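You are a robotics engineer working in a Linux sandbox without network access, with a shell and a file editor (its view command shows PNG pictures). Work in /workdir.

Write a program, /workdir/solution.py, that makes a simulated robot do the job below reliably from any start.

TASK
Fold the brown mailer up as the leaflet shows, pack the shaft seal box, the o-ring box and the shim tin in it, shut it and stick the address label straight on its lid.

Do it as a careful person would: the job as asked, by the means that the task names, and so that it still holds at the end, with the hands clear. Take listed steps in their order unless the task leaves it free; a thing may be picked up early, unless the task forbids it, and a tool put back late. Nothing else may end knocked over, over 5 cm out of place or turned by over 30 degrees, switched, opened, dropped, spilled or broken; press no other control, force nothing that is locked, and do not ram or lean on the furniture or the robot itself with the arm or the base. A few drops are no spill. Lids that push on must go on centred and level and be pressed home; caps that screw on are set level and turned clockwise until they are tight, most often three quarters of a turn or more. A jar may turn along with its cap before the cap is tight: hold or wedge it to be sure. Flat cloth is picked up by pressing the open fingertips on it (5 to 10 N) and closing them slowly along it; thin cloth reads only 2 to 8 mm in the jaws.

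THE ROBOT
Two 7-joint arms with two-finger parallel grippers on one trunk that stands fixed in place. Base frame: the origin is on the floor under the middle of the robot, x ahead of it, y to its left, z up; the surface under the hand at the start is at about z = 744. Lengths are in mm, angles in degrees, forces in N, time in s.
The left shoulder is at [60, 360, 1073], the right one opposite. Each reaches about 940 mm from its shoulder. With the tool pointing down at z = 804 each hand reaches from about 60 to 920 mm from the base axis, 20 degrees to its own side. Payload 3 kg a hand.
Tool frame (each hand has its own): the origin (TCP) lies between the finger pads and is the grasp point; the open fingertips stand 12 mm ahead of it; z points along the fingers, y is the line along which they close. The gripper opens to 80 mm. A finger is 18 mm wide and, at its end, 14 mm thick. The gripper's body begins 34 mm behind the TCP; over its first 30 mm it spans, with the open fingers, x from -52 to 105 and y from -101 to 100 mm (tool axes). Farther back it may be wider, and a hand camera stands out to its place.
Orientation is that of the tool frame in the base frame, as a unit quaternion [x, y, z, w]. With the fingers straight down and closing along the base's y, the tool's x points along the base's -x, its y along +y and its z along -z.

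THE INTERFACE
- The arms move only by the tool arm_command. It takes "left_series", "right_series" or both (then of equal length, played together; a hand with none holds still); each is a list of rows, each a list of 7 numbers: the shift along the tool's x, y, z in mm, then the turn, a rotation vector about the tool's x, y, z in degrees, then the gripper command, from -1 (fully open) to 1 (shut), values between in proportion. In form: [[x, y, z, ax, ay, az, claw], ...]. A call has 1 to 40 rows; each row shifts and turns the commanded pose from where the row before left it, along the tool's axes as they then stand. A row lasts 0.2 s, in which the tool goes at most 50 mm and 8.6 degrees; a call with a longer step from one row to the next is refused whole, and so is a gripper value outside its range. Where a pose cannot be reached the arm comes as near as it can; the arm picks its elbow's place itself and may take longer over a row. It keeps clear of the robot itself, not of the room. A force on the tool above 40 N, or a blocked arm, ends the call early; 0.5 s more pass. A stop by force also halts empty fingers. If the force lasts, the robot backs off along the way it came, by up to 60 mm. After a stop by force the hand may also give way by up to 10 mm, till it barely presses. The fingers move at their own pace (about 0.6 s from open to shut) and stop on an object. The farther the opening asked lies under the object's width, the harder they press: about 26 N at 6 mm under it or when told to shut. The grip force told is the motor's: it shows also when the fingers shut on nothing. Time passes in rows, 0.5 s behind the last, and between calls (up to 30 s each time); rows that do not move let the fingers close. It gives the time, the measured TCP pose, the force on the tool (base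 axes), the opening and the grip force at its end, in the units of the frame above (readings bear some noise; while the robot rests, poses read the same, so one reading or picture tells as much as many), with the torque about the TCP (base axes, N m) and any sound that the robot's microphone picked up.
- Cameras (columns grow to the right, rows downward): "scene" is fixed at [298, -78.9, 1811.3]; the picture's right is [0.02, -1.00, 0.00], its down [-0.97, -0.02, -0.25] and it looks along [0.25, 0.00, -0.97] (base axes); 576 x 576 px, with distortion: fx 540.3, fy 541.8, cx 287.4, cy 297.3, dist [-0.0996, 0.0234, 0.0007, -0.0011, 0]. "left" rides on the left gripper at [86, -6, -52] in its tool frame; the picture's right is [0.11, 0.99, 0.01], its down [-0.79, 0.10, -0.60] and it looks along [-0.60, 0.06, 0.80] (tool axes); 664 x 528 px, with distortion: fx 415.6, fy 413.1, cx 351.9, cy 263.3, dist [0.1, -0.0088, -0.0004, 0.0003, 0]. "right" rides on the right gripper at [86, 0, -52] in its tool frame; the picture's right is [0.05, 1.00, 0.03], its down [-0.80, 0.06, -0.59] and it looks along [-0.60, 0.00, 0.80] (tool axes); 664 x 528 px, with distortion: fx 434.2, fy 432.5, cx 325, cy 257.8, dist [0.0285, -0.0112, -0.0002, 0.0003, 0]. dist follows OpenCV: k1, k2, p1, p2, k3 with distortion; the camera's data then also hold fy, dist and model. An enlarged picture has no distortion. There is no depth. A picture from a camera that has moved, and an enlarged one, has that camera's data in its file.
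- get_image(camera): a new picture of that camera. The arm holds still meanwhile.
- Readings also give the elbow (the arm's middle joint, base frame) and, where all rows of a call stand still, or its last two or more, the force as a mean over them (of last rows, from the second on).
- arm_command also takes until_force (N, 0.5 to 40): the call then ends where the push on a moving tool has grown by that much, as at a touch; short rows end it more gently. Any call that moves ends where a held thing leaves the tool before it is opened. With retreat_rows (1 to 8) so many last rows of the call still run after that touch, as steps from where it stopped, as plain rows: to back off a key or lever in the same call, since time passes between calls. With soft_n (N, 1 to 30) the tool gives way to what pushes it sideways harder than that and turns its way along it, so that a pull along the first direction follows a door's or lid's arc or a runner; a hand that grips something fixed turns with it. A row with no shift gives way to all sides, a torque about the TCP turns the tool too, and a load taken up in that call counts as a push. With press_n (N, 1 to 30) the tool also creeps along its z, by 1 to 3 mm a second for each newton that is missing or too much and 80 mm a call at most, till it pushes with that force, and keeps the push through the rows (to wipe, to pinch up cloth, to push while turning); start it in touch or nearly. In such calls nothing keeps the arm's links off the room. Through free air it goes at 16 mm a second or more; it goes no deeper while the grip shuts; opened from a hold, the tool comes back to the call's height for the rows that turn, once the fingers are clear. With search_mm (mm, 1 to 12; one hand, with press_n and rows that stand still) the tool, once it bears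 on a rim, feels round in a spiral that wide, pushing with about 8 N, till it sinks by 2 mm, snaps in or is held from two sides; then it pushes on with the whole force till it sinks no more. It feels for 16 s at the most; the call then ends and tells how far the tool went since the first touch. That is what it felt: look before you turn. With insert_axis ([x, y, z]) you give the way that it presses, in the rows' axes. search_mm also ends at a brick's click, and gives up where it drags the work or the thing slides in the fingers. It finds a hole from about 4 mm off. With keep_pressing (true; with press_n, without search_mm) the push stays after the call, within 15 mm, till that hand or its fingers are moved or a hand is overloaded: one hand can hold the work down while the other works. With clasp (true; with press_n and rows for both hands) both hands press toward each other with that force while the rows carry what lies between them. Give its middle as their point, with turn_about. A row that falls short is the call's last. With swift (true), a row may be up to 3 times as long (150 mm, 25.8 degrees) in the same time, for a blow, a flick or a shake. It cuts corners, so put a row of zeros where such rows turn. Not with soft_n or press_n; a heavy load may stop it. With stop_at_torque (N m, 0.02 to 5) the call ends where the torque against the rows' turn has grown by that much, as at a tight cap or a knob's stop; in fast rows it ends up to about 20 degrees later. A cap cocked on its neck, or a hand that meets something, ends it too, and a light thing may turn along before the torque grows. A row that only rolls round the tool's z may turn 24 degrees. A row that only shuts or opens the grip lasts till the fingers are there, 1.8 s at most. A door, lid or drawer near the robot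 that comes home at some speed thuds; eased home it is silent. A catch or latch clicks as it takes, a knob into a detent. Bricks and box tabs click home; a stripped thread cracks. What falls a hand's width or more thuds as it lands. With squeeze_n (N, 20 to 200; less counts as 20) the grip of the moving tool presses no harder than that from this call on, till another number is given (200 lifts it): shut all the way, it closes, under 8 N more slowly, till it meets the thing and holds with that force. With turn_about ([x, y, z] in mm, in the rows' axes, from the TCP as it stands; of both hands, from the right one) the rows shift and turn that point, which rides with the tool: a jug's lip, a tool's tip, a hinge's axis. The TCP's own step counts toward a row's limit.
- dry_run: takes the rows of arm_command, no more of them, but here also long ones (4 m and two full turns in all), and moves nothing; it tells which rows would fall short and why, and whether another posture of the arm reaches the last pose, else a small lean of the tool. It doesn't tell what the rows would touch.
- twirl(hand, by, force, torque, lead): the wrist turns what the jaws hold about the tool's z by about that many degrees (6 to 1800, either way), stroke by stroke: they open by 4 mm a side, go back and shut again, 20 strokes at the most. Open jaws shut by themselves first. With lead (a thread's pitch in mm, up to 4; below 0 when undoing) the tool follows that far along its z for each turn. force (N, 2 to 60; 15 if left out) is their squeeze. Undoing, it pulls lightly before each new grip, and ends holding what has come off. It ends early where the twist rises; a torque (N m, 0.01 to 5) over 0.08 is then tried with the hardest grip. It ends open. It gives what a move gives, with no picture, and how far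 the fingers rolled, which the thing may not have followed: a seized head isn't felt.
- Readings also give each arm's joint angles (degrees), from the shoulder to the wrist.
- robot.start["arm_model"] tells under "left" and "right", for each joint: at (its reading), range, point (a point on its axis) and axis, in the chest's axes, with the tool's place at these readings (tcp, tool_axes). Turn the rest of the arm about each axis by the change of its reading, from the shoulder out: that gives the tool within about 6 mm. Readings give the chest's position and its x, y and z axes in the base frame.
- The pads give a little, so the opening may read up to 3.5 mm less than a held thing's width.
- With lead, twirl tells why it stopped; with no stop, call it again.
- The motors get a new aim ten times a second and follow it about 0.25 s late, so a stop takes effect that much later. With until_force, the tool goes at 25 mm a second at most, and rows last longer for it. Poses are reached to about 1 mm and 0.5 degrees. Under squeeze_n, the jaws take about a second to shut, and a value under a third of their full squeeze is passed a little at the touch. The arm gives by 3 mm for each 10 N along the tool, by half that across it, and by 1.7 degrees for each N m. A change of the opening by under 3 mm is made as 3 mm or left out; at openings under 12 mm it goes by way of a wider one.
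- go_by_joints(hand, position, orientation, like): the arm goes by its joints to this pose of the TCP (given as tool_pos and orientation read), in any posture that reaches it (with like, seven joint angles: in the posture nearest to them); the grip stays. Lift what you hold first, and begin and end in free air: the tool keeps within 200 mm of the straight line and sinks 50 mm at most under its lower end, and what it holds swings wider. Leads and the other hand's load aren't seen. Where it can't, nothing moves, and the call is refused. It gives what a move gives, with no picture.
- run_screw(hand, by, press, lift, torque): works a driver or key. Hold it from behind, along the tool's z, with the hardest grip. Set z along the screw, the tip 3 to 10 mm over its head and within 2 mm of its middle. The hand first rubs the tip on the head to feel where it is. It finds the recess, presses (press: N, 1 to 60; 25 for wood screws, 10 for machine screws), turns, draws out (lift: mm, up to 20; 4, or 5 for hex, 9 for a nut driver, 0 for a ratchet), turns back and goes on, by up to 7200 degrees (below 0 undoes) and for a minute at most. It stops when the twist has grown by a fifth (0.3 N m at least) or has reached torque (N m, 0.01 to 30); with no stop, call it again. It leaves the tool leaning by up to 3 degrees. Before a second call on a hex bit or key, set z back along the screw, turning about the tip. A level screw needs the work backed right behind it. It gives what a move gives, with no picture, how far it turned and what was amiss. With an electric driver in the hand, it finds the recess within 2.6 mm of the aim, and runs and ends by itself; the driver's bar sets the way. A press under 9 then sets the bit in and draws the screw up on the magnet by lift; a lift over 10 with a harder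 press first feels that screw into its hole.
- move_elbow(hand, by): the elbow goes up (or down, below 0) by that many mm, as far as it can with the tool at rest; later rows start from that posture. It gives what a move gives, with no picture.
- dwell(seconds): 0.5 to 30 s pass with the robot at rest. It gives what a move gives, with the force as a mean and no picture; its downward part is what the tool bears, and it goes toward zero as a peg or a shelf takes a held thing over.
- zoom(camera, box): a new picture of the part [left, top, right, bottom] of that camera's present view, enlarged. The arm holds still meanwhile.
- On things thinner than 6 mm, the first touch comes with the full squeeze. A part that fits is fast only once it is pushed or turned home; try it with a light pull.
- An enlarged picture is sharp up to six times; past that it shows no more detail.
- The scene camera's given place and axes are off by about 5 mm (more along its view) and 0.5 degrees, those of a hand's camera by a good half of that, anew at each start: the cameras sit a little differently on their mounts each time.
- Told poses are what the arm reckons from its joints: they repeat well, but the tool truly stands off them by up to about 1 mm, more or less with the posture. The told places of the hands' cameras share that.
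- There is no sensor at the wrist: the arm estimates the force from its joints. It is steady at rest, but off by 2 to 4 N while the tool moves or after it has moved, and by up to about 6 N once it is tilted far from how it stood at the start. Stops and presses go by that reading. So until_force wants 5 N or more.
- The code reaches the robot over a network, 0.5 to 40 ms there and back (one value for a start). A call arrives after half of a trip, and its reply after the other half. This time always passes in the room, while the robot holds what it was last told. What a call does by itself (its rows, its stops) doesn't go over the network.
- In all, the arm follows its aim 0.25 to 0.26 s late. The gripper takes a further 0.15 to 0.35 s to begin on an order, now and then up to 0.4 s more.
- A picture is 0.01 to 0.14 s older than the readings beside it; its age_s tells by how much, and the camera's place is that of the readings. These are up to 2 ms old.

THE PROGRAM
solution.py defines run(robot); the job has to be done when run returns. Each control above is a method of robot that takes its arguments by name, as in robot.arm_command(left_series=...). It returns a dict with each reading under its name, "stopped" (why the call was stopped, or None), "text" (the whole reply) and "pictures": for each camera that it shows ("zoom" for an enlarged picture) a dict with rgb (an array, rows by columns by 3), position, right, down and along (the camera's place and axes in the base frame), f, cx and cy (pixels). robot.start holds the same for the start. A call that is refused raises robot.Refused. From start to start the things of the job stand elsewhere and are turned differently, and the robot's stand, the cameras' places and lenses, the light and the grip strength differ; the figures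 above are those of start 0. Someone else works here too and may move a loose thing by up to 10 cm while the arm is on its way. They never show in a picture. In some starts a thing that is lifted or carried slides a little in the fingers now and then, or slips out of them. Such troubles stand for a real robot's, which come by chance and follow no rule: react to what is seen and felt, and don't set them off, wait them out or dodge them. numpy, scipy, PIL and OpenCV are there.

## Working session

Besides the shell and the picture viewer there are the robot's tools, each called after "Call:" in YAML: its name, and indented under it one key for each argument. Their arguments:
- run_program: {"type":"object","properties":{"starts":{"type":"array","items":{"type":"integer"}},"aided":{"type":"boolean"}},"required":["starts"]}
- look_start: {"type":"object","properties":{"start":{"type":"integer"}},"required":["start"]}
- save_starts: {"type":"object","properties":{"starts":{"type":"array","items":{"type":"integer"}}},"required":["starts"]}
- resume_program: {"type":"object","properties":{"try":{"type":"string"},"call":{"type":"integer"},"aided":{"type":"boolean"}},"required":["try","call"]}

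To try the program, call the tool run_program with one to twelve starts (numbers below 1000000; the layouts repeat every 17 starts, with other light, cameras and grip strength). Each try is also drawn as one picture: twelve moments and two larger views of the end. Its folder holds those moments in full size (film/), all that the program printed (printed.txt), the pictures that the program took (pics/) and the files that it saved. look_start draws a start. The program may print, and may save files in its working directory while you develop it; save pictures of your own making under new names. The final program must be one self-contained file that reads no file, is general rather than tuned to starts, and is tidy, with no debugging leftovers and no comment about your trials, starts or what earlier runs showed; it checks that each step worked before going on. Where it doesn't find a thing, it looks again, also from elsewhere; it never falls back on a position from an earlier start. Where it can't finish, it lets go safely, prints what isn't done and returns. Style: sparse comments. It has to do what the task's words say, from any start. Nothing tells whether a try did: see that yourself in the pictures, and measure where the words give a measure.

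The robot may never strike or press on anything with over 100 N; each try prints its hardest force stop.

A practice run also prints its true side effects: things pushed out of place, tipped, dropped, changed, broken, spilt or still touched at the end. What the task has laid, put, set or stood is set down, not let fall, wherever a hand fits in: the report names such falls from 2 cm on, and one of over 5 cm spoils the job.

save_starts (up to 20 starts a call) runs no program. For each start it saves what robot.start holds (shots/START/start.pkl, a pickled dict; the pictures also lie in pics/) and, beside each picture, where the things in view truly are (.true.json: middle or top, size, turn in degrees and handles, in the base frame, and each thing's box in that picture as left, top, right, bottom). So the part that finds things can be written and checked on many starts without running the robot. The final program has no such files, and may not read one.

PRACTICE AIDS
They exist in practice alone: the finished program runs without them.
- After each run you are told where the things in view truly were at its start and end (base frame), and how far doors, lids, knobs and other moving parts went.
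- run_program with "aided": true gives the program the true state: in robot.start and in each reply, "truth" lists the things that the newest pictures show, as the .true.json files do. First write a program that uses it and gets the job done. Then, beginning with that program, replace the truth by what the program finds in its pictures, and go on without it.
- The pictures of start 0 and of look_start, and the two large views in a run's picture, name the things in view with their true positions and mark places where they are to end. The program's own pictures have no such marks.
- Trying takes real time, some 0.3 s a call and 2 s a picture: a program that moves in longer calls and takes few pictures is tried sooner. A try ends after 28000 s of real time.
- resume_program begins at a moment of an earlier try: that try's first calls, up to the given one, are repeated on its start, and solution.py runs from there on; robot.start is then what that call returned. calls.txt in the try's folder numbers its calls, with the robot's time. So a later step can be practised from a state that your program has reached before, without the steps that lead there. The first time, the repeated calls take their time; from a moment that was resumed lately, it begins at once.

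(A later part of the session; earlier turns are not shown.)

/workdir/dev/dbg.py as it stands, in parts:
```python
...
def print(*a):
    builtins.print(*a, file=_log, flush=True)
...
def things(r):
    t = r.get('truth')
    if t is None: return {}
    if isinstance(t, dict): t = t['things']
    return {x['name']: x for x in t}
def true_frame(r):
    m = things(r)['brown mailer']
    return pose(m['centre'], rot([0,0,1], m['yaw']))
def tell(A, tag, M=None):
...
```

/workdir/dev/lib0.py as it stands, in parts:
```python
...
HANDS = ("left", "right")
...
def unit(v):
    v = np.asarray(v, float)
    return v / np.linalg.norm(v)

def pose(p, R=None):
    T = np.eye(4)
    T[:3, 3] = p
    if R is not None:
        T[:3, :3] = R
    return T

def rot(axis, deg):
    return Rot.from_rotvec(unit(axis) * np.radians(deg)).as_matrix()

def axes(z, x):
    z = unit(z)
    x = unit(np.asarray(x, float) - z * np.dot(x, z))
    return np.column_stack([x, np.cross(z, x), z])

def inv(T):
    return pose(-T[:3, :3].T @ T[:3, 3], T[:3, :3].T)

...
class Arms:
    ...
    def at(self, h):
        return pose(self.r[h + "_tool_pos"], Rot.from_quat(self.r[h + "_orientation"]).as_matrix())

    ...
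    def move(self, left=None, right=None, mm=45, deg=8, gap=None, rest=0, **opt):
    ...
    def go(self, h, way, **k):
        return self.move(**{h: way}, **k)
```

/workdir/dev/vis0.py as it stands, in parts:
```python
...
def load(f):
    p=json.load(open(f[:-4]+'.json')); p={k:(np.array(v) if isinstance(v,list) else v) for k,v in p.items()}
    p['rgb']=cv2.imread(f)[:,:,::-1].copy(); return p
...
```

View /workdir/tmp/b.png

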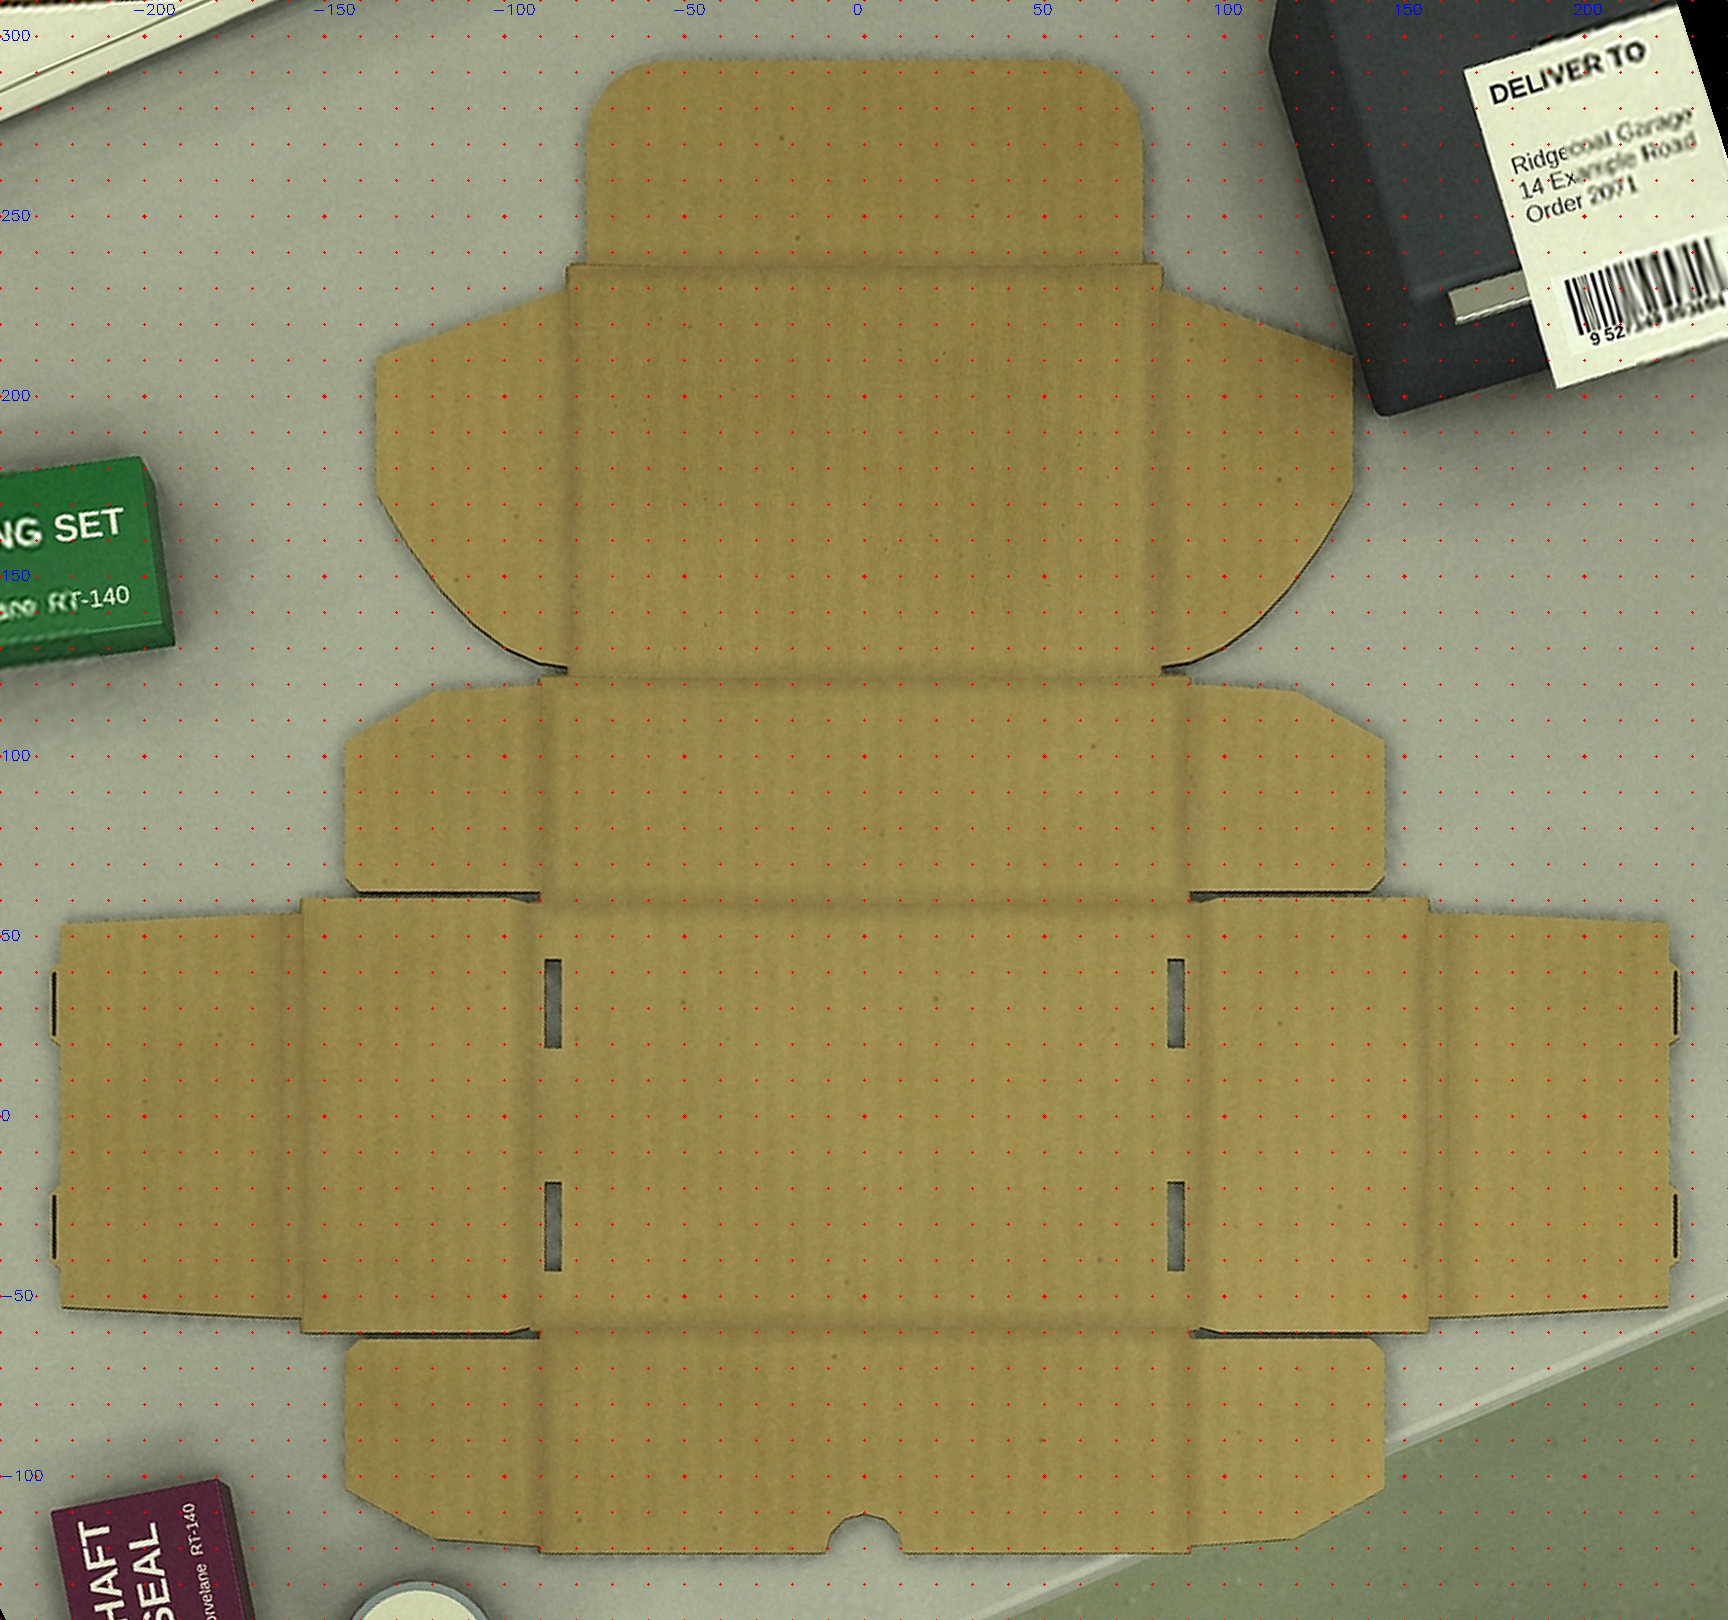

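```bash
cd /workdir && cat > dev/model.py <<'EOF'
import sys, pickle, numpy as np, cv2
sys.path.insert(0,'/workdir/dev')
from lib0 import *
from scipy.spatial import ConvexHull
def sym(half): return half+[(-x,y) for x,y in half[::-1]]
def panels():
    P={'base':(None,None,None,sym([(93,-59),(93,59)])),
       'front':('base',(0,-59),(0,-1),sym([(4,-111.3),(9.5,-116),(11,-121.5),(90,-121.5),(90,-59)])),
       'back':('base',(0,59),(0,1),sym([(90,59),(90,122)])),
       'lid':('back',(0,122),(0,1),sym([(82.3,122),(82.3,236.4)])),
       'tuck':('lid',(0,236.4),(0,1),sym([(77,236.4),(77,271),(75.3,279),(70.6,286.2),(63.4,291),(55,292.6)]))}
    ear=[(89.7,62),(140,62),(143.7,66),(143.7,104),(119,117.5),(89.7,119.5)]
    for s,n in ((1,'R'),(-1,'L')):
        f=lambda pts,t=1:[(s*x,t*y) for x,y in pts]
        P['fear'+n]=('front',(s*89.7,0),(s,0),f(ear,-1)); P['bear'+n]=('back',(s*89.7,0),(s,0),f(ear))
        P['wing'+n]=('lid',(s*82.3,0),(s,0),f([(82.3,124.5),(90,125.6),(100,130),(109,136.5),(118,146),(126,156.5),(135.3,172),(135.3,210.5),(82.3,229.7)]))
        P['outer'+n]=('base',(s*93,0),(s,0),f([(93,-59),(99,-60.3),(156.2,-60.3),(156.2,60.3),(99,60.3),(93,59)]))
        P['top'+n]=('outer'+n,(s*156.2,0),(s,0),f([(156.2,-56.4),(162.8,-56),(162.8,56),(156.2,56.4)]))
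        P['inner'+n]=('top'+n,(s*162.8,0),(s,0),f([(162.8,-56),(222.8,-53),(222.8,53),(162.8,56)]))
    return P
PANELS=panels()
def frames(ang):
    T={}
    for n,(par,p,d,_) in PANELS.items():
        if par is None: T[n]=np.eye(4); continue
        R=rot(np.cross([*d,0],[0,0,1]),ang.get(n,0)); q=np.array([*p,0.])
        T[n]=T[par]@pose(q-R@q,R)
    return T
def samples(poly,e=2.5,g=6):
    poly=np.array(poly,float); out=[]
    for a,b in zip(poly,np.roll(poly,-1,0)):
        n=max(1,int(np.linalg.norm(b-a)/e)); out+=list(a+(b-a)*np.arange(n)[:,None]/n)
    lo,hi=poly.min(0),poly.max(0)
    for x in np.arange(lo[0]+g/2,hi[0],g):
        for y in np.arange(lo[1]+g/2,hi[1],g):
            if cv2.pointPolygonTest(poly.astype(np.float32),(float(x),float(y)),False)>0: out.append((x,y))
    out=np.array(out); return np.c_[out,np.zeros(len(out)),np.ones(len(out))]
SAMP={n:samples(v[3]) for n,v in PANELS.items()}
class Part:
    def __init__(s,pts):
        s.v=np.array(pts,float); h=ConvexHull(s.v); s.eq=np.unique(np.round(h.equations,5),axis=0); s.tri=h.simplices; s.n=h.equations[:,:3]
        dirs=np.array([unit((a,b,c)) for a in (-1,0,1) for b in (-1,0,1) for c in (-1,0,1) if (a,b,c)!=(0,0,0)])
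        s.eq=np.vstack([s.eq,np.c_[dirs,-(s.v@dirs.T).max(0)]]).astype(np.float32)
        E={tuple(sorted((t[i],t[(i+1)%3]))) for t in s.tri for i in range(3)}
        s.pts=np.vstack([np.linspace(s.v[a],s.v[b],2+int(np.linalg.norm(s.v[a]-s.v[b])/10)) for a,b in E]); s.pts=np.c_[s.pts,np.ones(len(s.pts))]
        s.c=s.v.mean(0); s.rad=np.linalg.norm(s.v-s.c,axis=1).max()
    def sdf(s,P): return (P@s.eq.T).max(1)
def box(x,y,z): return [(a,b,c) for a in x for b in y for c in z]
FING=Part(box((-9,9),(0,14),(12,))+box((-10.5,10.5),(0,26),(-30,-36)))
cyl=lambda r,z0,z1,c=(0,0):[(c[0]+r*np.cos(a),c[1]+r*np.sin(a),z) for a in np.arange(10)*np.pi/5 for z in (z0,z1)]
BODY={'body':Part(box((-20,20),(-101,101),(-34,))+box((-27,27),(-103,103),(-75,))+box((-31,31),(-90,90),(-100,))),
      'bbox':Part(box((-52,-28),(-18,18),(-44,-84))),
      'cam':Part([(x,y,z) for x,z in ((74,-58),(104,-40),(92,-85),(120,-66)) for y in (-20,20)]),
      'brk':Part(box((28,),(-5,5),(-92,-104))+box((95,),(-5,5),(-62,-74))),
      'l7':Part(cyl(45,-100,-165))}
def parts(T,gap):
    out={k:(T,p) for k,p in BODY.items()}
    out['f+']=(T@pose([0,gap/2,0]),FING); out['f-']=(T@pose([0,-gap/2,0],rot([0,0,1],180)),FING)
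    return out
def clear(T,gap,ang,lim=15):
    F=frames(ang); out=[]
    for k,(Tp,p) in parts(T,gap).items():
        Ti=inv(Tp)
        for n in PANELS:
            Q=SAMP[n]@(Ti@F[n]).T; d=p.sdf(Q); i=d.argmin()
            if d[i]-1.5<lim: out.append((round(float(d[i]-1.5),1),k,n))
        z=(p.v@Tp[2,:3]+Tp[2,3]).min()+1.5
        if z<lim: out.append((round(float(z),1),k,'table'))
    return sorted(out)
def brief(c,n=5): return ' '.join('%s/%s=%.0f'%(k,p,d) for d,k,p in c[:n])
S14=pickle.load(open('/workdir/shots/14/start.pkl','rb'))
class Chain:
    def __init__(s,h):
        m=S14['arm_model'][h]; s.at=np.array(m['at']); s.lim=np.array(m['range']); s.p=np.array(m['point'])+[0,0,1073.1]; s.a=np.array([unit(a) for a in m['axis']])
        s.T=pose(np.array(m['tcp'])+[0,0,1073.1],np.array(m['tool_axes']).T); s.h=h
    def fk(s,q):
        T=np.eye(4); P=[];A=[]
        Rs=Rot.from_rotvec(s.a*np.radians(q-s.at)[:,None]).as_matrix()
        for i in range(7):
            P.append(T[:3,:3]@s.p[i]+T[:3,3]); A.append(T[:3,:3]@s.a[i]); T=T@pose(s.p[i]-Rs[i]@s.p[i],Rs[i])
        return T@s.T,np.array(P),np.array(A)
    def ik(s,G,q0=None,pull=0.1,n=80):
        nom=np.array([25,10,10,120,0,60,0.]); q=nom.copy() if q0 is None else np.array(q0,float)
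        w=np.array([.3,.3,1,.3,.5,.3,.1])
        for it in range(n):
            T,P,A=s.fk(q); e=np.r_[(G[:3,3]-T[:3,3])/300,Rot.from_matrix(G[:3,:3]@T[:3,:3].T).as_rotvec()]
            J=np.vstack([np.cross(A,T[:3,3]-P).T/300,A.T]); Ji=J.T@np.linalg.inv(J@J.T+1e-3*np.eye(6))
            g=np.radians(w*(nom-q)+4*(np.maximum(0,s.lim[:,0]+25-q)-np.maximum(0,q-s.lim[:,1]+25)))
            dq=np.degrees(Ji@e+(np.eye(7)-Ji@J)@g*(pull if it<n-8 else 0)); q=np.clip(q+dq*min(1,20/np.abs(dq).max()),s.lim[:,0],s.lim[:,1])
        return q,np.linalg.norm(e)*300
    def balls(s,q):
        T,P,A=s.fk(q); z=T[:3,2]; j7=T[:3,3]-207*z; fa=unit(np.sign(A[4]@(P[4]-P[3]))*A[4])
        segs=[(P[1],P[2],68),(P[2],P[3],68),(P[3],P[4]-384*fa,68),(P[4]-384*fa,P[4],62),(P[4]-30*A[5],P[4]+30*A[5],62),(j7-35*z,j7+45*z,50)]
        return np.vstack([np.c_[np.linspace(a,b,6),np.full(6,r)] for a,b,r in segs])
CH={h:Chain(h) for h in HANDS}
def pair(TL,gL,TR,gR,M=None):
    a,b=parts(TL,gL),parts(TR,gR); best=(1e9,)
    for k,(Ta,pa) in a.items():
        for n,(Tb,pb) in b.items():
            D=inv(Tb)@Ta; d=min(pb.sdf(pa.pts@D.T).min(),pa.sdf(pb.pts@inv(D).T).min())
            best=min(best,(float(d),k,n))
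    s='hands %s/%s=%.0f'%(best[1],best[2],best[0])
    if M is not None:
        (ql,el),(qr,er)=CH['left'].ik(M@TL),CH['right'].ik(M@TR)
        A,B=CH['left'].balls(ql),CH['right'].balls(qr)
        d=(np.linalg.norm(A[:,None,:3]-B[None,:,:3],axis=2)-A[:,None,3]-B[None,:,3]).min()
        for balls,ps in ((A,b),(B,a)):
            for Tp,p in ps.values(): d=min(d,(p.sdf(np.c_[balls[:,:3],np.ones(len(balls))]@inv(M@Tp).T)-balls[:,3]).min())
        s+=' arms=%.0f qL%s%s qR%s%s'%(d,ql.round().astype(int),'!%.0f'%el if el>1 else '',qr.round().astype(int),'!%.0f'%er if er>1 else '')
    return s
def draw(ang,hands,views=((0,-90),(0,-10),(-80,-15)),size=380,span=560,c=(30,20,70)):
    F=frames(ang); tris=[]
    for T,g in hands:
        for k,(Tp,p) in parts(T,g).items():
            V=p.v@Tp[:3,:3].T+Tp[:3,3]; tris+=[(V[t],(90,90,90) if k in('cam','bbox','brk') else (235,235,235)) for t in p.tri]
    for n,v in PANELS.items():
        V=np.array(v[3]); tris.append(((np.c_[V,0*V[:,0],1+0*V[:,0]]@F[n].T)[:,:3],(80,160,210)))
    ims=[]; U,W=np.meshgrid(np.arange(size),np.arange(size))
    for az,el in views:
        R=rot([0,0,1],-az)@rot([1,0,0],el); r,f,u=R.T; im=np.full((size,size,3),150,np.uint8); zb=np.full((size,size),1e9); k=size/span
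        for V,col in tris:
            Q=np.c_[(V-c)@r*k+size/2,-(V-c)@u*k+size/2,(V-c)@f*k]; n=np.cross(Q,np.roll(Q,-1,0)).sum(0)
            if abs(n[2])<1e-3*np.linalg.norm(n)+1e-9: continue
            m=np.zeros((size,size),np.uint8); cv2.fillPoly(m,[np.round(Q[:,:2]).astype(np.int32)],1)
            if len(V)>3: cv2.polylines(m,[np.round(Q[:,:2]).astype(np.int32)],True,2)
            z=np.clip((n@Q[0]-n[0]*U-n[1]*W)/n[2],Q[:,2].min(),Q[:,2].max()); ok=(m>0)&(z<zb); zb[ok]=z[ok]
            im[ok]=np.array(col)*(0.55+0.45*abs(unit(n)@unit([.3,.5,1]))); im[ok&(m==2)]=0
        ims.append(im)
    return np.hstack(ims)
def hand(p,cam=(0,-1),lean=(0,0),c=(0,0,12)):
    R=axes((0,0,-1),(*cam,0)); a=np.hypot(*lean)
    if a: R=rot([-lean[1],lean[0],0],a)@R
    return pose(np.array(p,float)-R@c,R)
M0=pose([480,0,745],rot([0,0,1],-90))
EOF
cat > tmp/t1.py <<'EOF'
import sys; sys.path.insert(0,'dev')
from model import *
ims=[]
for name,H in (('camout',hand((-5,42,1.5),(-1,0),(-24,0),(9,0,12))),('camin',hand((5,42,1.5),(1,0),(-36,0),(-9,0,12)))):
  print(name,brief(clear(H,80,{}),9))
  for X,ll in ((75,0),(75,6),(60,10),(60,15)):
    L=hand((X,-121.5,0),(1,0),(ll,-4),(0,40,12))
    print(X,ll,pair(H,80,L,80,M0))
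  ims.append(draw({},[(H,80),(L,80)]))
cv2.imwrite('tmp/b.png',np.vstack(ims))
EOF
python3 tmp/t1.py; cat runs/015_start14/calls.txt | head -12 | cut -c1-150
```

```text
camout f-/base=0 f+/back=1 f+/table=3 f-/table=3 cam/bearL=8 cam/outerL=8 cam/table=12
75 0 hands body/bbox=20 arms=54 qL[  2  43  32 125   5   6 -70] qR[ 37  24   0 147 -22   7 -32]
75 6 hands body/bbox=27 arms=71 qL[  2  43  32 125   5   6 -70] qR[ 31  25   6 149 -10  -1 -44]
60 10 hands body/bbox=19 arms=67 qL[  2  43  32 125   5   6 -70] qR[ 25  26  12 149  -9  -4 -46]
60 15 hands body/bbox=25 arms=80 qL[  2  43  32 125   5   6 -70] qR[ 15  28  19 150 -12  -9 -47]
camin f+/base=0 f-/back=1 f+/table=3 f-/table=3
75 0 hands cam/body=12 arms=44 qL[ 15  39  23 119  74  17  50] qR[ 37  24   0 147 -22   7 -32]
75 6 hands cam/body=10 arms=63 qL[ 15  39  23 119  74  17  50] qR[ 31  25   6 149 -10  -1 -44]
60 10 hands cam/body=8 arms=63 qL[ 15  39  23 119  74  17  50] qR[ 25  26  12 149  -9  -4 -46]
60 15 hands cam/body=9 arms=68 qL[ 15  39  23 119  74  17  50] qR[ 15  28  19 150 -12  -9 -47]
1 2.8 s arm_command
2 6.5 s arm_command
3 7.2 s arm_command
4 10.6 s arm_command
5 13.9 s arm_command
6 17.2 s arm_command
7 18.2 s arm_command
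8 19.8 s arm_command
9 23.6 s arm_command
10 24.3 s arm_command
11 27.6 s arm_command
12 31.0 s arm_command
```

View /workdir/tmp/b.png

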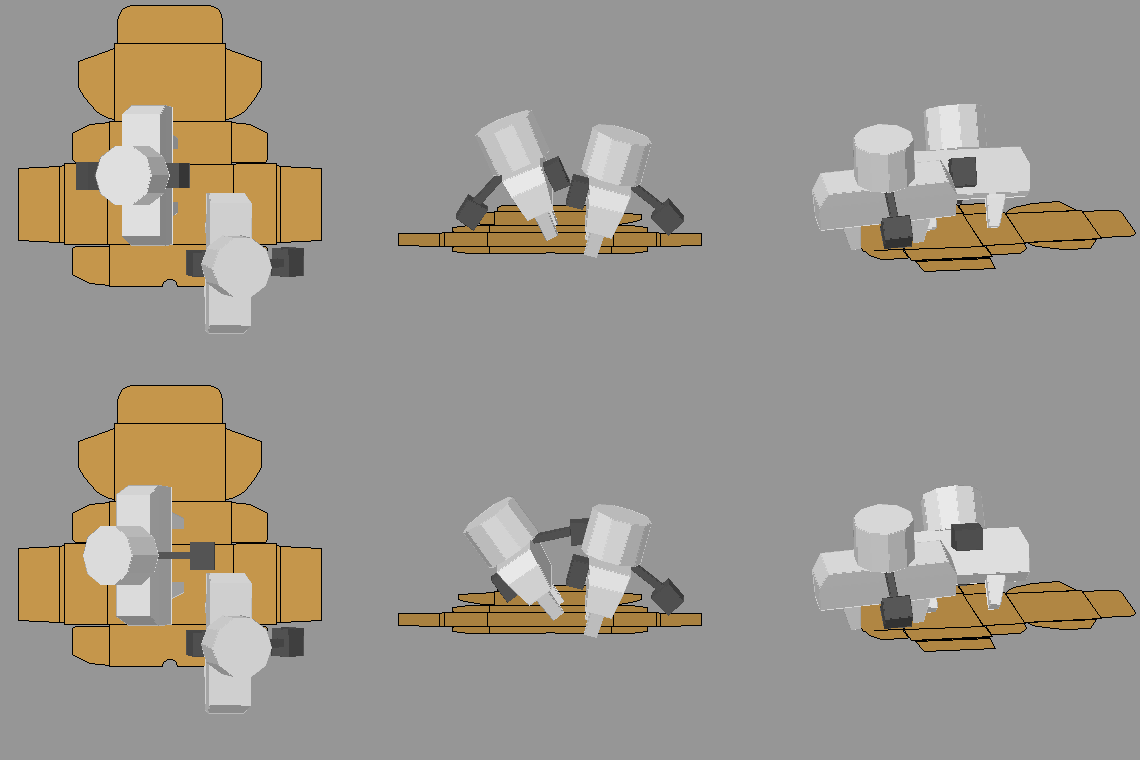

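```bash
cd /workdir && cat > dev/lib1.py <<'EOF'

def hand(p,cam=(0,-1),lean=(0,0),c=(0,0,12)):
    R=axes((0,0,-1),(*cam,0)); a=np.hypot(*lean)
    if a: R=rot([-lean[1],lean[0],0],a)@R
    return pose(np.array(p,float)-R@c,R)
def up(T,d): return pose([0,0,d])@T
def feel(A,h,T,depth=3.5):
    A.go(h,up(T,6),mm=25)
    for k in range(5):
        A.go(h,up(T,-depth-2*k),mm=4,rest=1)
        if A.at(h)[2,3]-A.aim[h][2,3]>1.6: break
    return A.at(h)[2,3]-T[2,3]
def press(A,h,T,d=8):
    dz=feel(A,h,T,d)
    if abs(dz)>1: A.go(h,up(T,dz-d),rest=1)
    return dz
def Q(A): print('   q',np.round(A.r['left_joint angles']).astype(int),np.round(A.r['right_joint angles']).astype(int))
def angle(A,name): return things(A.r)['brown mailer '+name]['now']
EOF
cat > dev/e10.py <<'EOF'
def run(robot):
    A = Arms(robot)
    M = true_frame(robot.start); G=pose([520,10,M[2,3]],rot([0,0,1],-90))
    H=hand((0,30,1.5),(-1,0))
    A.move(left=up(M@H,60),right=pose([450,-350,1000],axes((0,0,-1),(0,-1,0))))
    print(press(A,'left',M@H,5)); tell(A,'press',M)
    A.go('left',G@inv(M)@A.aim['left'],mm=12,deg=4); tell(A,'drag',M)
    A.go('left',up(A.aim['left'],50)); M=true_frame(A.r); tell(A,'up',M)
    H=hand((-5,50,1.5),(-1,0),(-22,0),(9,0,12))
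    X=70
    def lift(a,r,p,dz=0):
        a=np.radians(a)
        return M@hand((X,-59-r*np.cos(a),r*np.sin(a)-0.5+dz),(1,0),(0,-p),(0,40,12))
    A.move(left=up(M@H,20),right=up(lift(0,68,4),40)); Q(A); tell(A,'above',M)
    print(press(A,'left',M@H)); tell(A,'press',M)
    dz=feel(A,'right',lift(0,68,4))+0.3; print(dz); tell(A,'felt',M)
    A.go('right',lift(0,68,4,dz)); tell(A,'hover',M)
    A.go('right',lift(0,57.5,4,dz),mm=2.5,rest=1); tell(A,'in',M)
    a0=0
    for a in (4,8,14,22,35,50,70,85):
        A.go('right',[lift(b,np.interp(b,[0,20,50],[57.5,57,48]),np.interp(b,[1,12,45,85],[4,24,24,5]),dz) for b in np.linspace(a0,a,4)[1:]],rest=1); tell(A,'a%d'%a,M); a0=a
        if a==22: Q(A)
EOF
cat dev/lib0.py dev/dbg.py dev/lib1.py dev/e10.py > solution.py; cat > dev/last.sh <<'EOF'
#!/bin/bash
cd /workdir; n=$(ls runs | tail -1 | cut -c1-3); for d in runs/${n}_*; do echo $d; cat $d/log.txt; done
EOF
chmod +x dev/last.sh
```

```text
(no output)
```

Call:
run_program:
  starts: [14]
  aided: true

```text
start 14: the program ran to its end; ended at 28 s after 20 calls; force stops 0; side effects: so mailer is still touched; so mailer back is still touched; picture: runs/019_start14/film.png
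truly, at the start (base frame, mm): brown mailer middle [509.0, -57.0, 746.0], turned -81.0 degrees; shaft seal box middle [648.0, 323.0, 754.0], turned 12.0 degrees; brown mailer inside top [512.0, -56.0, 747.0], turned -81.0 degrees; o-ring box middle [796.0, 110.0, 752.0], turned 170.0 degrees; shim tin middle [636.0, 228.0, 753.0], turned 161.0 degrees; address label middle [618.0, -300.0, 819.0], turned -106.0 degrees; label feeder middle [656.0, -311.0, 782.0], turned -106.0 degrees; brown mailer right inner wall middle [539.0, -249.0, 746.0], turned to 0.0 degrees (shut 90.0, open 0.0); brown mailer right wall top middle [533.0, -215.0, 746.0], turned to 0.0 degrees (shut 90.0, open 0.0); brown mailer right outer wall middle [528.0, -180.0, 746.0], turned to -0.0 degrees (shut 90.0, open 0.0); brown mailer right back ear middle [615.0, -158.0, 746.0], turned to 0.0 degrees (shut 90.0, open 0.0); brown mailer right front ear middle [439.0, -186.0, 746.0], turned to -0.0 degrees (shut 90.0, open 0.0); brown mailer right lid wing middle [703.0, -133.0, 746.0], turned to 0.0 degrees (shut 90.0, open 0.0); brown mailer back wall middle [598.0, -43.0, 746.0], turned to -0.0 degrees (shut 90.0, open 0.0); brown mailer left inner wall middle [478.0, 135.0, 746.0], turned to 0.0 degrees (shut 90.0, open 0.0); brown mailer front wall middle [419.0, -71.0, 746.0], turned to 0.0 degrees (shut 90.0, open 0.0)
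truly, at the end (base frame, mm): brown mailer middle [521.0, -6.0, 746.0], turned -85.0 degrees; shaft seal box middle [648.0, 323.0, 754.0], turned 12.0 degrees; brown mailer inside top [525.0, -5.0, 747.0], turned -85.0 degrees; o-ring box middle [798.0, 116.0, 752.0], turned 170.0 degrees; shim tin middle [636.0, 228.0, 753.0], turned 161.0 degrees; address label middle [618.0, -300.0, 819.0], turned -106.0 degrees; brown mailer back wall middle [612.0, 2.0, 746.0], turned to -0.0 degrees (shut 90.0, open 0.0); brown mailer right outer wall middle [533.0, -130.0, 746.0], turned to 0.0 degrees (shut 90.0, open 0.0); brown mailer right front ear middle [443.0, -130.0, 746.0], turned to 0.0 degrees (shut 90.0, open 0.0); brown mailer front wall middle [431.0, -14.0, 746.0], turned to 0.9 degrees (shut 90.0, open 0.0); brown mailer left back ear middle [600.0, 118.0, 746.0], turned to 0.0 degrees (shut 90.0, open 0.0); brown mailer right back ear middle [621.0, -113.0, 746.0], turned to 0.0 degrees (shut 90.0, open 0.0); brown mailer lid middle [700.0, 11.0, 746.0], turned to 0.0 degrees (shut 90.0, open 0.0); brown mailer left outer wall middle [510.0, 119.0, 746.0], turned to 0.0 degrees (shut 90.0, open 0.0); brown mailer right inner wall middle [539.0, -199.0, 746.0], turned to 0.0 degrees (shut 90.0, open 0.0); brown mailer left wall top middle [507.0, 153.0, 746.0], turned to -0.0 degrees (shut 90.0, open 0.0)
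truly, parts that move: brown mailer right inner wall turns from 90 (shut) to 0 (open) degrees: 0 at the start, 0 to 0 on the way, 0 at the end; brown mailer right wall top turns from 90 (shut) to 0 (open) degrees: 0 at the start, 0 to 0 on the way, 0 at the end; brown mailer right outer wall turns from 90 (shut) to 0 (open) degrees: -0 at the start, -0 to -0 on the way, 0 at the end; brown mailer right back ear turns from 90 (shut) to 0 (open) degrees: 0 at the start, 0 to 0 on the way, 0 at the end; brown mailer right front ear turns from 90 (shut) to 0 (open) degrees: -0 at the start, -0 to -0 on the way, 0 at the end; brown mailer right lid wing turns from 90 (shut) to 0 (open) degrees: 0 at the start, 0 to 0 on the way, 0 at the end; brown mailer back wall turns from 90 (shut) to 0 (open) degrees: -0 at the start, -0 to -0 on the way, -0 at the end; brown mailer left inner wall turns from 90 (shut) to 0 (open) degrees: 0 at the start, 0 to 0 on the way, 0 at the end
```

```bash
/workdir/dev/last.sh
```

```text
runs/019_start14
0.10000000000002274
press      t6 M[509, -57, 746] y-81 t0 | l[ 0.6 30.3  1.6] f[-5.1 -4.6 10.6] g80 r[ 280.  -103.8  242.7] f[-0.3 -1.8  1.6] g80 |  
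drag       t7 M[518, -6, 746] y-85 t0 | l[-56.9  50.9   1.4] f[ 1.7 -2.3  9.3] g80 r[ 280.2 -103.8  242.6] f[-0.6 -1.4  1.4] g80 |  
up         t8 M[518, -5, 746] y-85 t0 | l[-12.8  33.1  46.7] f[-1.7 -1.8 -0.6] g80 r[337.7 -97.2 242.5] f[-1.  -1.4  1.7] g80 |  
   q [ -1  44  33 118 -11  13 -52] [ 32  19   3 144 -12  14 -48]
above      t10 M[518, -5, 746] y-85 t0 | l[ 3.2 49.9 25.2] f[-0.3 -0.9  1.2] g80 r[ 70.1 -87.4  41.8] f[ 0.2 -1.3 -0.1] g80 |  
-0.19766559554466312
press      t13 M[518, -6, 746] y-85 t0 | l[ 3.2 50.3  4.7] f[-5.  -4.5 17. ] g80 r[ 70.1 -87.3  42.1] f[-0.9 -0.3  0.4] g80 |  
-0.16102755288291065
felt       t15 M[518, -6, 746] y-85 t0 | l[ 3.2 50.4  4.7] f[-4.6 -4.3 16.8] g80 r[ 68.9 -86.7   1.8] f[-1.8 -1.7  6.5] g80 |  
hover      t16 M[518, -6, 746] y-85 t0 | l[ 3.2 50.4  4.7] f[-4.6 -4.1 16.5] g80 r[ 69.6 -86.8   2.1] f[-0.6 -0.6  1.3] g80 |  
in         t17 M[521, -6, 746] y-85 t0 | l[ 3.1 52.3  4.7] f[-3.3  0.9 14.4] g80 r[ 70.3 -79.3   2.1] f[ 0.6 -7.3  1.5] g80 |  
a4         t19 M[521, -6, 746] y-85 t0 | l[ 3.3 52.8  4.7] f[-2.3  2.3 13.5] g80 r[ 70.7 -78.7   9.2] f[-0.3 -3.3 -0.4] g80 | F=3 
a8         t20 M[521, -6, 746] y-85 t0 | l[ 3.3 53.   4.8] f[-2.5  2.3 13.9] g80 r[ 70.3 -76.8  19.1] f[-1.4 -0.2 -1.4] g80 | F=1 
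a14        t22 M[521, -6, 746] y-85 t0 | l[ 3.3 52.9  4.8] f[-2.1  3.3 14.5] g80 r[ 69.8 -78.   29.7] f[-1.3  1.  -0.5] g80 | F=1 
a22        t23 M[521, -6, 746] y-85 t0 | l[ 3.3 52.9  4.8] f[-1.8  3.7 13.9] g80 r[ 70.1 -74.3  37.3] f[-2.5 -0.2  0.7] g80 | F=1 
   q [  0  47  31 117 -12  11 -52] [ 80  30 -41 150 -16 -13 -32]
a35        t24 M[521, -6, 746] y-85 t0 | l[ 3.3 52.9  4.8] f[-1.9  3.6 13.9] g80 r[ 69.9 -65.4  45.8] f[-0.   0.7 -1.5] g80 | F=1 
a50        t26 M[521, -6, 746] y-85 t0 | l[ 3.3 52.9  4.8] f[-1.7  3.6 13.9] g80 r[ 70.1 -53.   50.5] f[-0.9 -0.7 -1.1] g80 | F=1 
a70        t27 M[521, -6, 746] y-85 t0 | l[ 3.3 52.7  4.8] f[-2.2  2.9 14.6] g80 r[ 70.1 -36.4  53.3] f[ 0.  -0.9  0.1] g80 | F=1 
a85        t28 M[521, -6, 746] y-85 t0 | l[ 3.3 52.7  4.8] f[-1.7  3.2 14. ] g80 r[ 69.7 -23.5  50.6] f[-0.7 -0.3  0.9] g80 | F=1 
```

```bash
cd /workdir && cat runs/019_start14/calls.txt | head -9; cat > dev/e11.py <<'EOF'
def run(robot):
    A = Arms(robot)
    M=true_frame(A.r)
    H=hand((5,45,1.5),(-1,0),(-22,0),(9,0,12))
    X=70
    def lift(a,r,p,dz=0):
        a=np.radians(a)
        return M@hand((X,-59-r*np.cos(a),r*np.sin(a)-0.5+dz),(1,0),(0,-p),(0,40,12))
    A.move(left=up(M@H,20),right=up(lift(0,68,4),40)); Q(A); tell(A,'above',M)
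    print(press(A,'left',M@H,11)); tell(A,'press',M)
    dz=feel(A,'right',lift(0,68,4))+0.3; print(dz); tell(A,'felt',M)
    for r in (59,57.5,56,54.5,53,51):
        A.go('right',lift(0,68,4,dz))
        A.go('right',lift(0,r,4,dz),mm=2.5,rest=1); tell(A,'in %.1f'%r,M)
        A.go('right',[lift(b,r,4,dz) for b in np.linspace(0,20,8)[1:]],rest=1); tell(A,'a20',M)
        if angle(A,'front wall')>12: break
        A.go('right',lift(20,72,4,dz))
    for a in (30,40,50,60):
        A.go('right',[lift(b,r,4,dz) for b in np.linspace(a-10,a,4)[1:]],rest=1); tell(A,'a%d'%a,M)
EOF
cat dev/lib0.py dev/dbg.py dev/lib1.py dev/e11.py > solution.py
```

```text
1 3.1 s arm_command
2 4.2 s arm_command
3 5.6 s arm_command
4 7.3 s arm_command
5 8.2 s arm_command
6 10.4 s arm_command
7 11.1 s arm_command
8 12.7 s arm_command
9 13.6 s arm_command
```

Call:
resume_program:
  try: "019_start14"
  call: 5
  aided: true

```text
start 14: the program ran to its end; ended at 55 s after 33 calls; force stops 1, the hardest at 40 N; side effects: so mailer is still touched; so mailer back is still touched; picture: runs/020_start14/film.png
truly, at the start (base frame, mm): brown mailer middle [509.0, -57.0, 746.0], turned -81.0 degrees; shaft seal box middle [648.0, 323.0, 754.0], turned 12.0 degrees; brown mailer inside top [512.0, -56.0, 747.0], turned -81.0 degrees; o-ring box middle [796.0, 110.0, 752.0], turned 170.0 degrees; shim tin middle [636.0, 228.0, 753.0], turned 161.0 degrees; address label middle [618.0, -300.0, 819.0], turned -106.0 degrees; label feeder middle [656.0, -311.0, 782.0], turned -106.0 degrees; brown mailer right inner wall middle [539.0, -249.0, 746.0], turned to 0.0 degrees (shut 90.0, open 0.0); brown mailer right wall top middle [533.0, -215.0, 746.0], turned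 to 0.0 degrees (shut 90.0, open 0.0); brown mailer right outer wall middle [528.0, -180.0, 746.0], turned to -0.0 degrees (shut 90.0, open 0.0); brown mailer right back ear middle [615.0, -158.0, 746.0], turned to 0.0 degrees (shut 90.0, open 0.0); brown mailer right front ear middle [439.0, -186.0, 746.0], turned to -0.0 degrees (shut 90.0, open 0.0); brown mailer right lid wing middle [703.0, -133.0, 746.0], turned to 0.0 degrees (shut 90.0, open 0.0); brown mailer back wall middle [598.0, -43.0, 746.0], turned to -0.0 degrees (shut 90.0, open 0.0); brown mailer left inner wall middle [478.0, 135.0, 746.0], turned to 0.0 degrees (shut 90.0, open 0.0); brown mailer front wall middle [419.0, -71.0, 746.0], turned to 0.0 degrees (shut 90.0, open 0.0)
truly, at the end (base frame, mm): brown mailer middle [528.0, -5.0, 746.0], turned -83.0 degrees; shaft seal box middle [648.0, 323.0, 754.0], turned 12.0 degrees; brown mailer inside top [532.0, -5.0, 747.0], turned -83.0 degrees; o-ring box middle [800.0, 125.0, 752.0], turned 169.0 degrees; shim tin middle [636.0, 228.0, 753.0], turned 161.0 degrees; address label middle [618.0, -300.0, 819.0], turned -106.0 degrees; brown mailer back wall middle [618.0, 6.0, 746.0], turned to -0.0 degrees (shut 90.0, open 0.0); brown mailer right front ear middle [454.0, -132.0, 746.0], turned to 0.0 degrees (shut 90.0, open 0.0); brown mailer front wall middle [439.0, -16.0, 746.0], turned to 1.3 degrees (shut 90.0, open 0.0); brown mailer right outer wall middle [544.0, -129.0, 746.0], turned to 0.0 degrees (shut 90.0, open 0.0); brown mailer right back ear middle [631.0, -110.0, 746.0], turned to 0.1 degrees (shut 90.0, open 0.0); brown mailer right wall top middle [548.0, -164.0, 746.0], turned to 0.0 degrees (shut 90.0, open 0.0);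 brown mailer left back ear middle [602.0, 121.0, 746.0], turned to 0.1 degrees (shut 90.0, open 0.0); brown mailer left outer wall middle [513.0, 119.0, 746.0], turned to 0.0 degrees (shut 90.0, open 0.0); brown mailer lid middle [706.0, 17.0, 746.0], turned to 0.0 degrees (shut 90.0, open 0.0); brown mailer right inner wall middle [552.0, -198.0, 746.0], turned to 0.0 degrees (shut 90.0, open 0.0)
truly, parts that move: brown mailer right inner wall turns from 90 (shut) to 0 (open) degrees: 0 at the start, 0 to 0 on the way, 0 at the end; brown mailer right wall top turns from 90 (shut) to 0 (open) degrees: 0 at the start, 0 to 0 on the way, 0 at the end; brown mailer right outer wall turns from 90 (shut) to 0 (open) degrees: -0 at the start, -0 to -0 on the way, 0 at the end; brown mailer right back ear turns from 90 (shut) to 0 (open) degrees: 0 at the start, 0 to 0.1 on the way, 0.1 at the end; brown mailer right front ear turns from 90 (shut) to 0 (open) degrees: -0 at the start, -0 to -0 on the way, 0 at the end; brown mailer right lid wing turns from 90 (shut) to 0 (open) degrees: 0 at the start, 0 to 0 on the way, 0 at the end; brown mailer back wall turns from 90 (shut) to 0 (open) degrees: -0 at the start, -0 to -0 on the way, -0 at the end; brown mailer left inner wall turns from 90 (shut) to 0 (open) degrees: 0 at the start, 0 to 0 on the way, 0 at the end
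```

```bash
/workdir/dev/last.sh
```

```text
runs/020_start14
   q [  0  44  32 118 -12  12 -51] [ 32  19   3 144 -12  14 -48]
above      t10 M[518, -5, 746] y-85 t0 | l[13.6 44.7 24.8] f[-0.5 -1.5  1.7] g80 r[ 69.7 -88.2  42.5] f[-0.1 -1.1  0.3] g80 |  
-0.19766559554466312
press      t13 M[518, -5, 746] y-85 t0 | l[14.3 44.8  4.7] f[-5.7 -6.4 26.2] g80 r[ 70.  -88.5  42.8] f[-1.6 -1.   0.4] g80 |  
-0.36102755288284244
felt       t15 M[518, -5, 746] y-85 t0 | l[14.3 44.8  4.7] f[-5.5 -6.2 25.9] g80 r[ 69.2 -88.5   1.6] f[-0.3 -1.   6.6] g80 |  
in 59.0    t17 M[518, -5, 746] y-85 t0 | l[14.4 44.9  4.7] f[-5.5 -6.1 25.9] g80 r[ 69.5 -82.    2.2] f[-0.5 -5.   1.5] g80 |  
a20        t20 M[519, -6, 746] y-85 t0 | l[14.2 45.6  4.6] f[-3.5 -5.9 25.7] g80 r[ 70.2 -76.4  22.2] f[-0.3 -0.1 -1.1] g80 | F=1 
in 57.5    t24 M[519, -6, 746] y-85 t0 | l[14.2 46.1  4.6] f[-2.8 -4.2 24.6] g80 r[ 70.6 -80.3   1.9] f[ 0.1 -8.4  3. ] g80 | F=1 
a20        t26 M[521, -6, 746] y-85 t0 | l[14.3 47.5  4.6] f[-3.2 -1.9 24.7] g80 r[ 70.5 -74.4  21. ] f[-0.5 -1.3 -0.9] g80 |  
in 56.0    t29 M[521, -6, 746] y-85 t0 | l[14.3 47.6  4.6] f[-2.9 -1.4 24.3] g80 r[ 70.4 -78.7   1.7] f[-0.2 -7.8  3.3] g80 |  
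a20        t31 M[521, -6, 746] y-84 t0 | l[14.3 48.   4.6] f[-3.  -1.1 24.1] g80 r[ 69.8 -72.7  20.1] f[-1.2  0.4  0. ] g80 |  
in 54.5    t34 M[521, -6, 746] y-84 t0 | l[14.3 48.   4.6] f[-2.6 -0.6 23.5] g80 r[ 69.7 -77.7   1.4] f[ 0.3 -7.3  5.6] g80 |  
a20        t36 M[522, -5, 746] y-84 t0 | l[13.8 48.   4.5] f[-3.1  0.4 24. ] g80 r[ 70.2 -71.5  19.9] f[-0.3 -0.8 -0.7] g80 |  
in 53.0    t41 M[522, -5, 746] y-84 t0 | l[13.8 48.1  4.5] f[-2.5  0.7 23.5] g80 r[ 69.8 -76.4   1.9] f[-0.3 -6.5  2.1] g80 |  
STOP stopped in row 8 (left hand): the force on the tool passed its limit at 40 N (the readings are from after the stop); the commanded pose is now the measured one
a20        t43 M[523, -5, 746] y-84 t0 | l[14.2 48.7  5. ] f[-2.4 -1.6  3.1] g80 r[ 70.3 -74.   15.1] f[ 0.5 -1.2  0.8] g80 |  
in 51.0    t46 M[527, -5, 746] y-83 t0 | l[13.9 49.6  5. ] f[-2.6 -0.8  2.5] g80 r[ 70.4 -71.    2.3] f[ 0.7 -3.7 -1.4] g80 |  
a20        t49 M[528, -5, 746] y-83 t0 | l[14.  49.1  4.9] f[-2.5 -2.7  3.2] g80 r[ 69.6 -67.1  20.2] f[-1.3  0.4 -0.3] g80 | F=1 
a30        t51 M[528, -5, 746] y-83 t0 | l[14.1 49.2  4.9] f[-2.4 -2.7  3.4] g80 r[ 70.2 -63.2  27.7] f[-0.5 -1.1  0.6] g80 | F=1 
a40        t52 M[528, -5, 746] y-83 t0 | l[14.1 49.2  4.9] f[-2.8 -3.   3.6] g80 r[ 70.1 -58.   35.2] f[-1.   0.3 -0.2] g80 | F=1 
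a50        t53 M[528, -5, 746] y-83 t0 | l[14.1 49.2  4.9] f[-2.2 -2.7  3.2] g80 r[ 70.1 -52.1  41. ] f[-0.3 -0.5  0.2] g80 | F=1 
a60        t55 M[528, -5, 746] y-83 t0 | l[14.1 49.2  4.9] f[-2.5 -2.8  3.2] g80 r[ 69.7 -45.3  46.1] f[-1.1  0.3  1.2] g80 | F=1 
```

```bash
cd /workdir && cat > dev/e12.py <<'EOF'
def run(robot):
    A = Arms(robot)
    M=true_frame(A.r)
    H=hand((0,-25,1.5),(-1,0))
    def back(a,r,p,dz=0,X=15):
        a=np.radians(a)
        return M@hand((X,59+r*np.cos(a),r*np.sin(a)-0.8+dz),(1,0),(0,p),(0,-40,12))
    A.move(left=up(M@H,20),right=up(back(0,240,3),40)); Q(A); tell(A,'above',M)
    print(press(A,'left',M@H,7)); tell(A,'press',M)
    dz=feel(A,'right',back(0,240,3))+0.3; print(dz); tell(A,'felt',M)
    for r in (232,231,230,229,228,227):
        A.go('right',back(0,240,3,dz))
        A.go('right',back(0,r,3,dz),mm=2.5,rest=1); tell(A,'in %.1f'%r,M)
        A.go('right',[back(b,r,3,dz) for b in np.linspace(0,15,12)[1:]],rest=1); tell(A,'a15',M)
        if angle(A,'back wall')>5: break
        A.go('right',back(15,245,3,dz))
    for a in (25,35,45):
        A.go('right',[back(b,r,3,dz) for b in np.linspace(a-10,a,6)[1:]],rest=1); tell(A,'a%d'%a,M)
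    A.go('right',[back(b,np.interp(b,[12,45],[236,r]),3,dz) for b in np.linspace(45,12,10)[1:]],rest=1); tell(A,'down',M)
    A.go('right',[back(12,245,3),back(30,260,3)]); tell(A,'off',M)
EOF
cat dev/lib0.py dev/dbg.py dev/lib1.py dev/e12.py > solution.py
```

```text
(no output)
```

Call:
resume_program:
  try: "019_start14"
  call: 5
  aided: true

```text
start 14: the program ran to its end; ended at 64 s after 34 calls; force stops 0; side effects: so mailer is still touched; so mailer front is still touched; picture: runs/021_start14/film.png
truly, at the start (base frame, mm): brown mailer middle [509.0, -57.0, 746.0], turned -81.0 degrees; shaft seal box middle [648.0, 323.0, 754.0], turned 12.0 degrees; brown mailer inside top [512.0, -56.0, 747.0], turned -81.0 degrees; o-ring box middle [796.0, 110.0, 752.0], turned 170.0 degrees; shim tin middle [636.0, 228.0, 753.0], turned 161.0 degrees; address label middle [618.0, -300.0, 819.0], turned -106.0 degrees; label feeder middle [656.0, -311.0, 782.0], turned -106.0 degrees; brown mailer right inner wall middle [539.0, -249.0, 746.0], turned to 0.0 degrees (shut 90.0, open 0.0); brown mailer right wall top middle [533.0, -215.0, 746.0], turned to 0.0 degrees (shut 90.0, open 0.0); brown mailer right outer wall middle [528.0, -180.0, 746.0], turned to -0.0 degrees (shut 90.0, open 0.0); brown mailer right back ear middle [615.0, -158.0, 746.0], turned to 0.0 degrees (shut 90.0, open 0.0); brown mailer right front ear middle [439.0, -186.0, 746.0], turned to -0.0 degrees (shut 90.0, open 0.0); brown mailer right lid wing middle [703.0, -133.0, 746.0], turned to 0.0 degrees (shut 90.0, open 0.0); brown mailer back wall middle [598.0, -43.0, 746.0], turned to -0.0 degrees (shut 90.0, open 0.0); brown mailer left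 inner wall middle [478.0, 135.0, 746.0], turned to 0.0 degrees (shut 90.0, open 0.0); brown mailer front wall middle [419.0, -71.0, 746.0], turned to 0.0 degrees (shut 90.0, open 0.0)
truly, at the end (base frame, mm): brown mailer middle [518.0, -6.0, 746.0], turned -85.0 degrees; shaft seal box middle [648.0, 323.0, 754.0], turned 12.0 degrees; o-ring box middle [797.0, 113.0, 752.0], turned 170.0 degrees; shim tin middle [636.0, 228.0, 753.0], turned 161.0 degrees; address label middle [618.0, -300.0, 819.0], turned -106.0 degrees; brown mailer front wall middle [428.0, -13.0, 746.0], turned to -0.0 degrees (shut 90.0, open 0.0); brown mailer back wall middle [609.0, 2.0, 746.0], turned to -0.0 degrees (shut 90.0, open 0.0); brown mailer left outer wall middle [508.0, 119.0, 746.0], turned to 0.0 degrees (shut 90.0, open 0.0); brown mailer right outer wall middle [529.0, -130.0, 746.0], turned to -0.0 degrees (shut 90.0, open 0.0); brown mailer left front ear middle [420.0, 103.0, 746.0], turned to 0.0 degrees (shut 90.0, open 0.0); brown mailer right front ear middle [439.0, -129.0, 746.0], turned to 0.0 degrees (shut 90.0, open 0.0); brown mailer tuck flap middle [782.0, 16.0, 746.0], turned to 0.0 degrees (shut 90.0, open 0.0); brown mailer lid middle [697.0, 9.0, 746.0], turned to 0.0 degrees (shut 90.0, open 0.0); brown mailer left wall top middle [505.0, 154.0, 746.0], turned to -0.0 degrees (shut 90.0, open 0.0); brown mailer left back ear middle [598.0, 117.0, 746.0], turned to 0.0 degrees (shut 90.0, open 0.0); brown mailer right wall top middle [532.0, -165.0, 746.0], turned to 0.0 degrees (shut 90.0, open 0.0)
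truly, parts that move: brown mailer right inner wall turns from 90 (shut) to 0 (open) degrees: 0 at the start, 0 to 0 on the way, 0 at the end; brown mailer right wall top turns from 90 (shut) to 0 (open) degrees: 0 at the start, 0 to 0 on the way, 0 at the end; brown mailer right outer wall turns from 90 (shut) to 0 (open) degrees: -0 at the start, -0 to -0 on the way, -0 at the end; brown mailer right back ear turns from 90 (shut) to 0 (open) degrees: 0 at the start, 0 to 0 on the way, 0 at the end; brown mailer right front ear turns from 90 (shut) to 0 (open) degrees: -0 at the start, -0 to -0 on the way, 0 at the end; brown mailer right lid wing turns from 90 (shut) to 0 (open) degrees: 0 at the start, 0 to 0 on the way, 0 at the end; brown mailer back wall turns from 90 (shut) to 0 (open) degrees: -0 at the start, -0 to -0 on the way, -0 at the end; brown mailer left inner wall turns from 90 (shut) to 0 (open) degrees: 0 at the start, 0 to 0 on the way, 0 at the end
```

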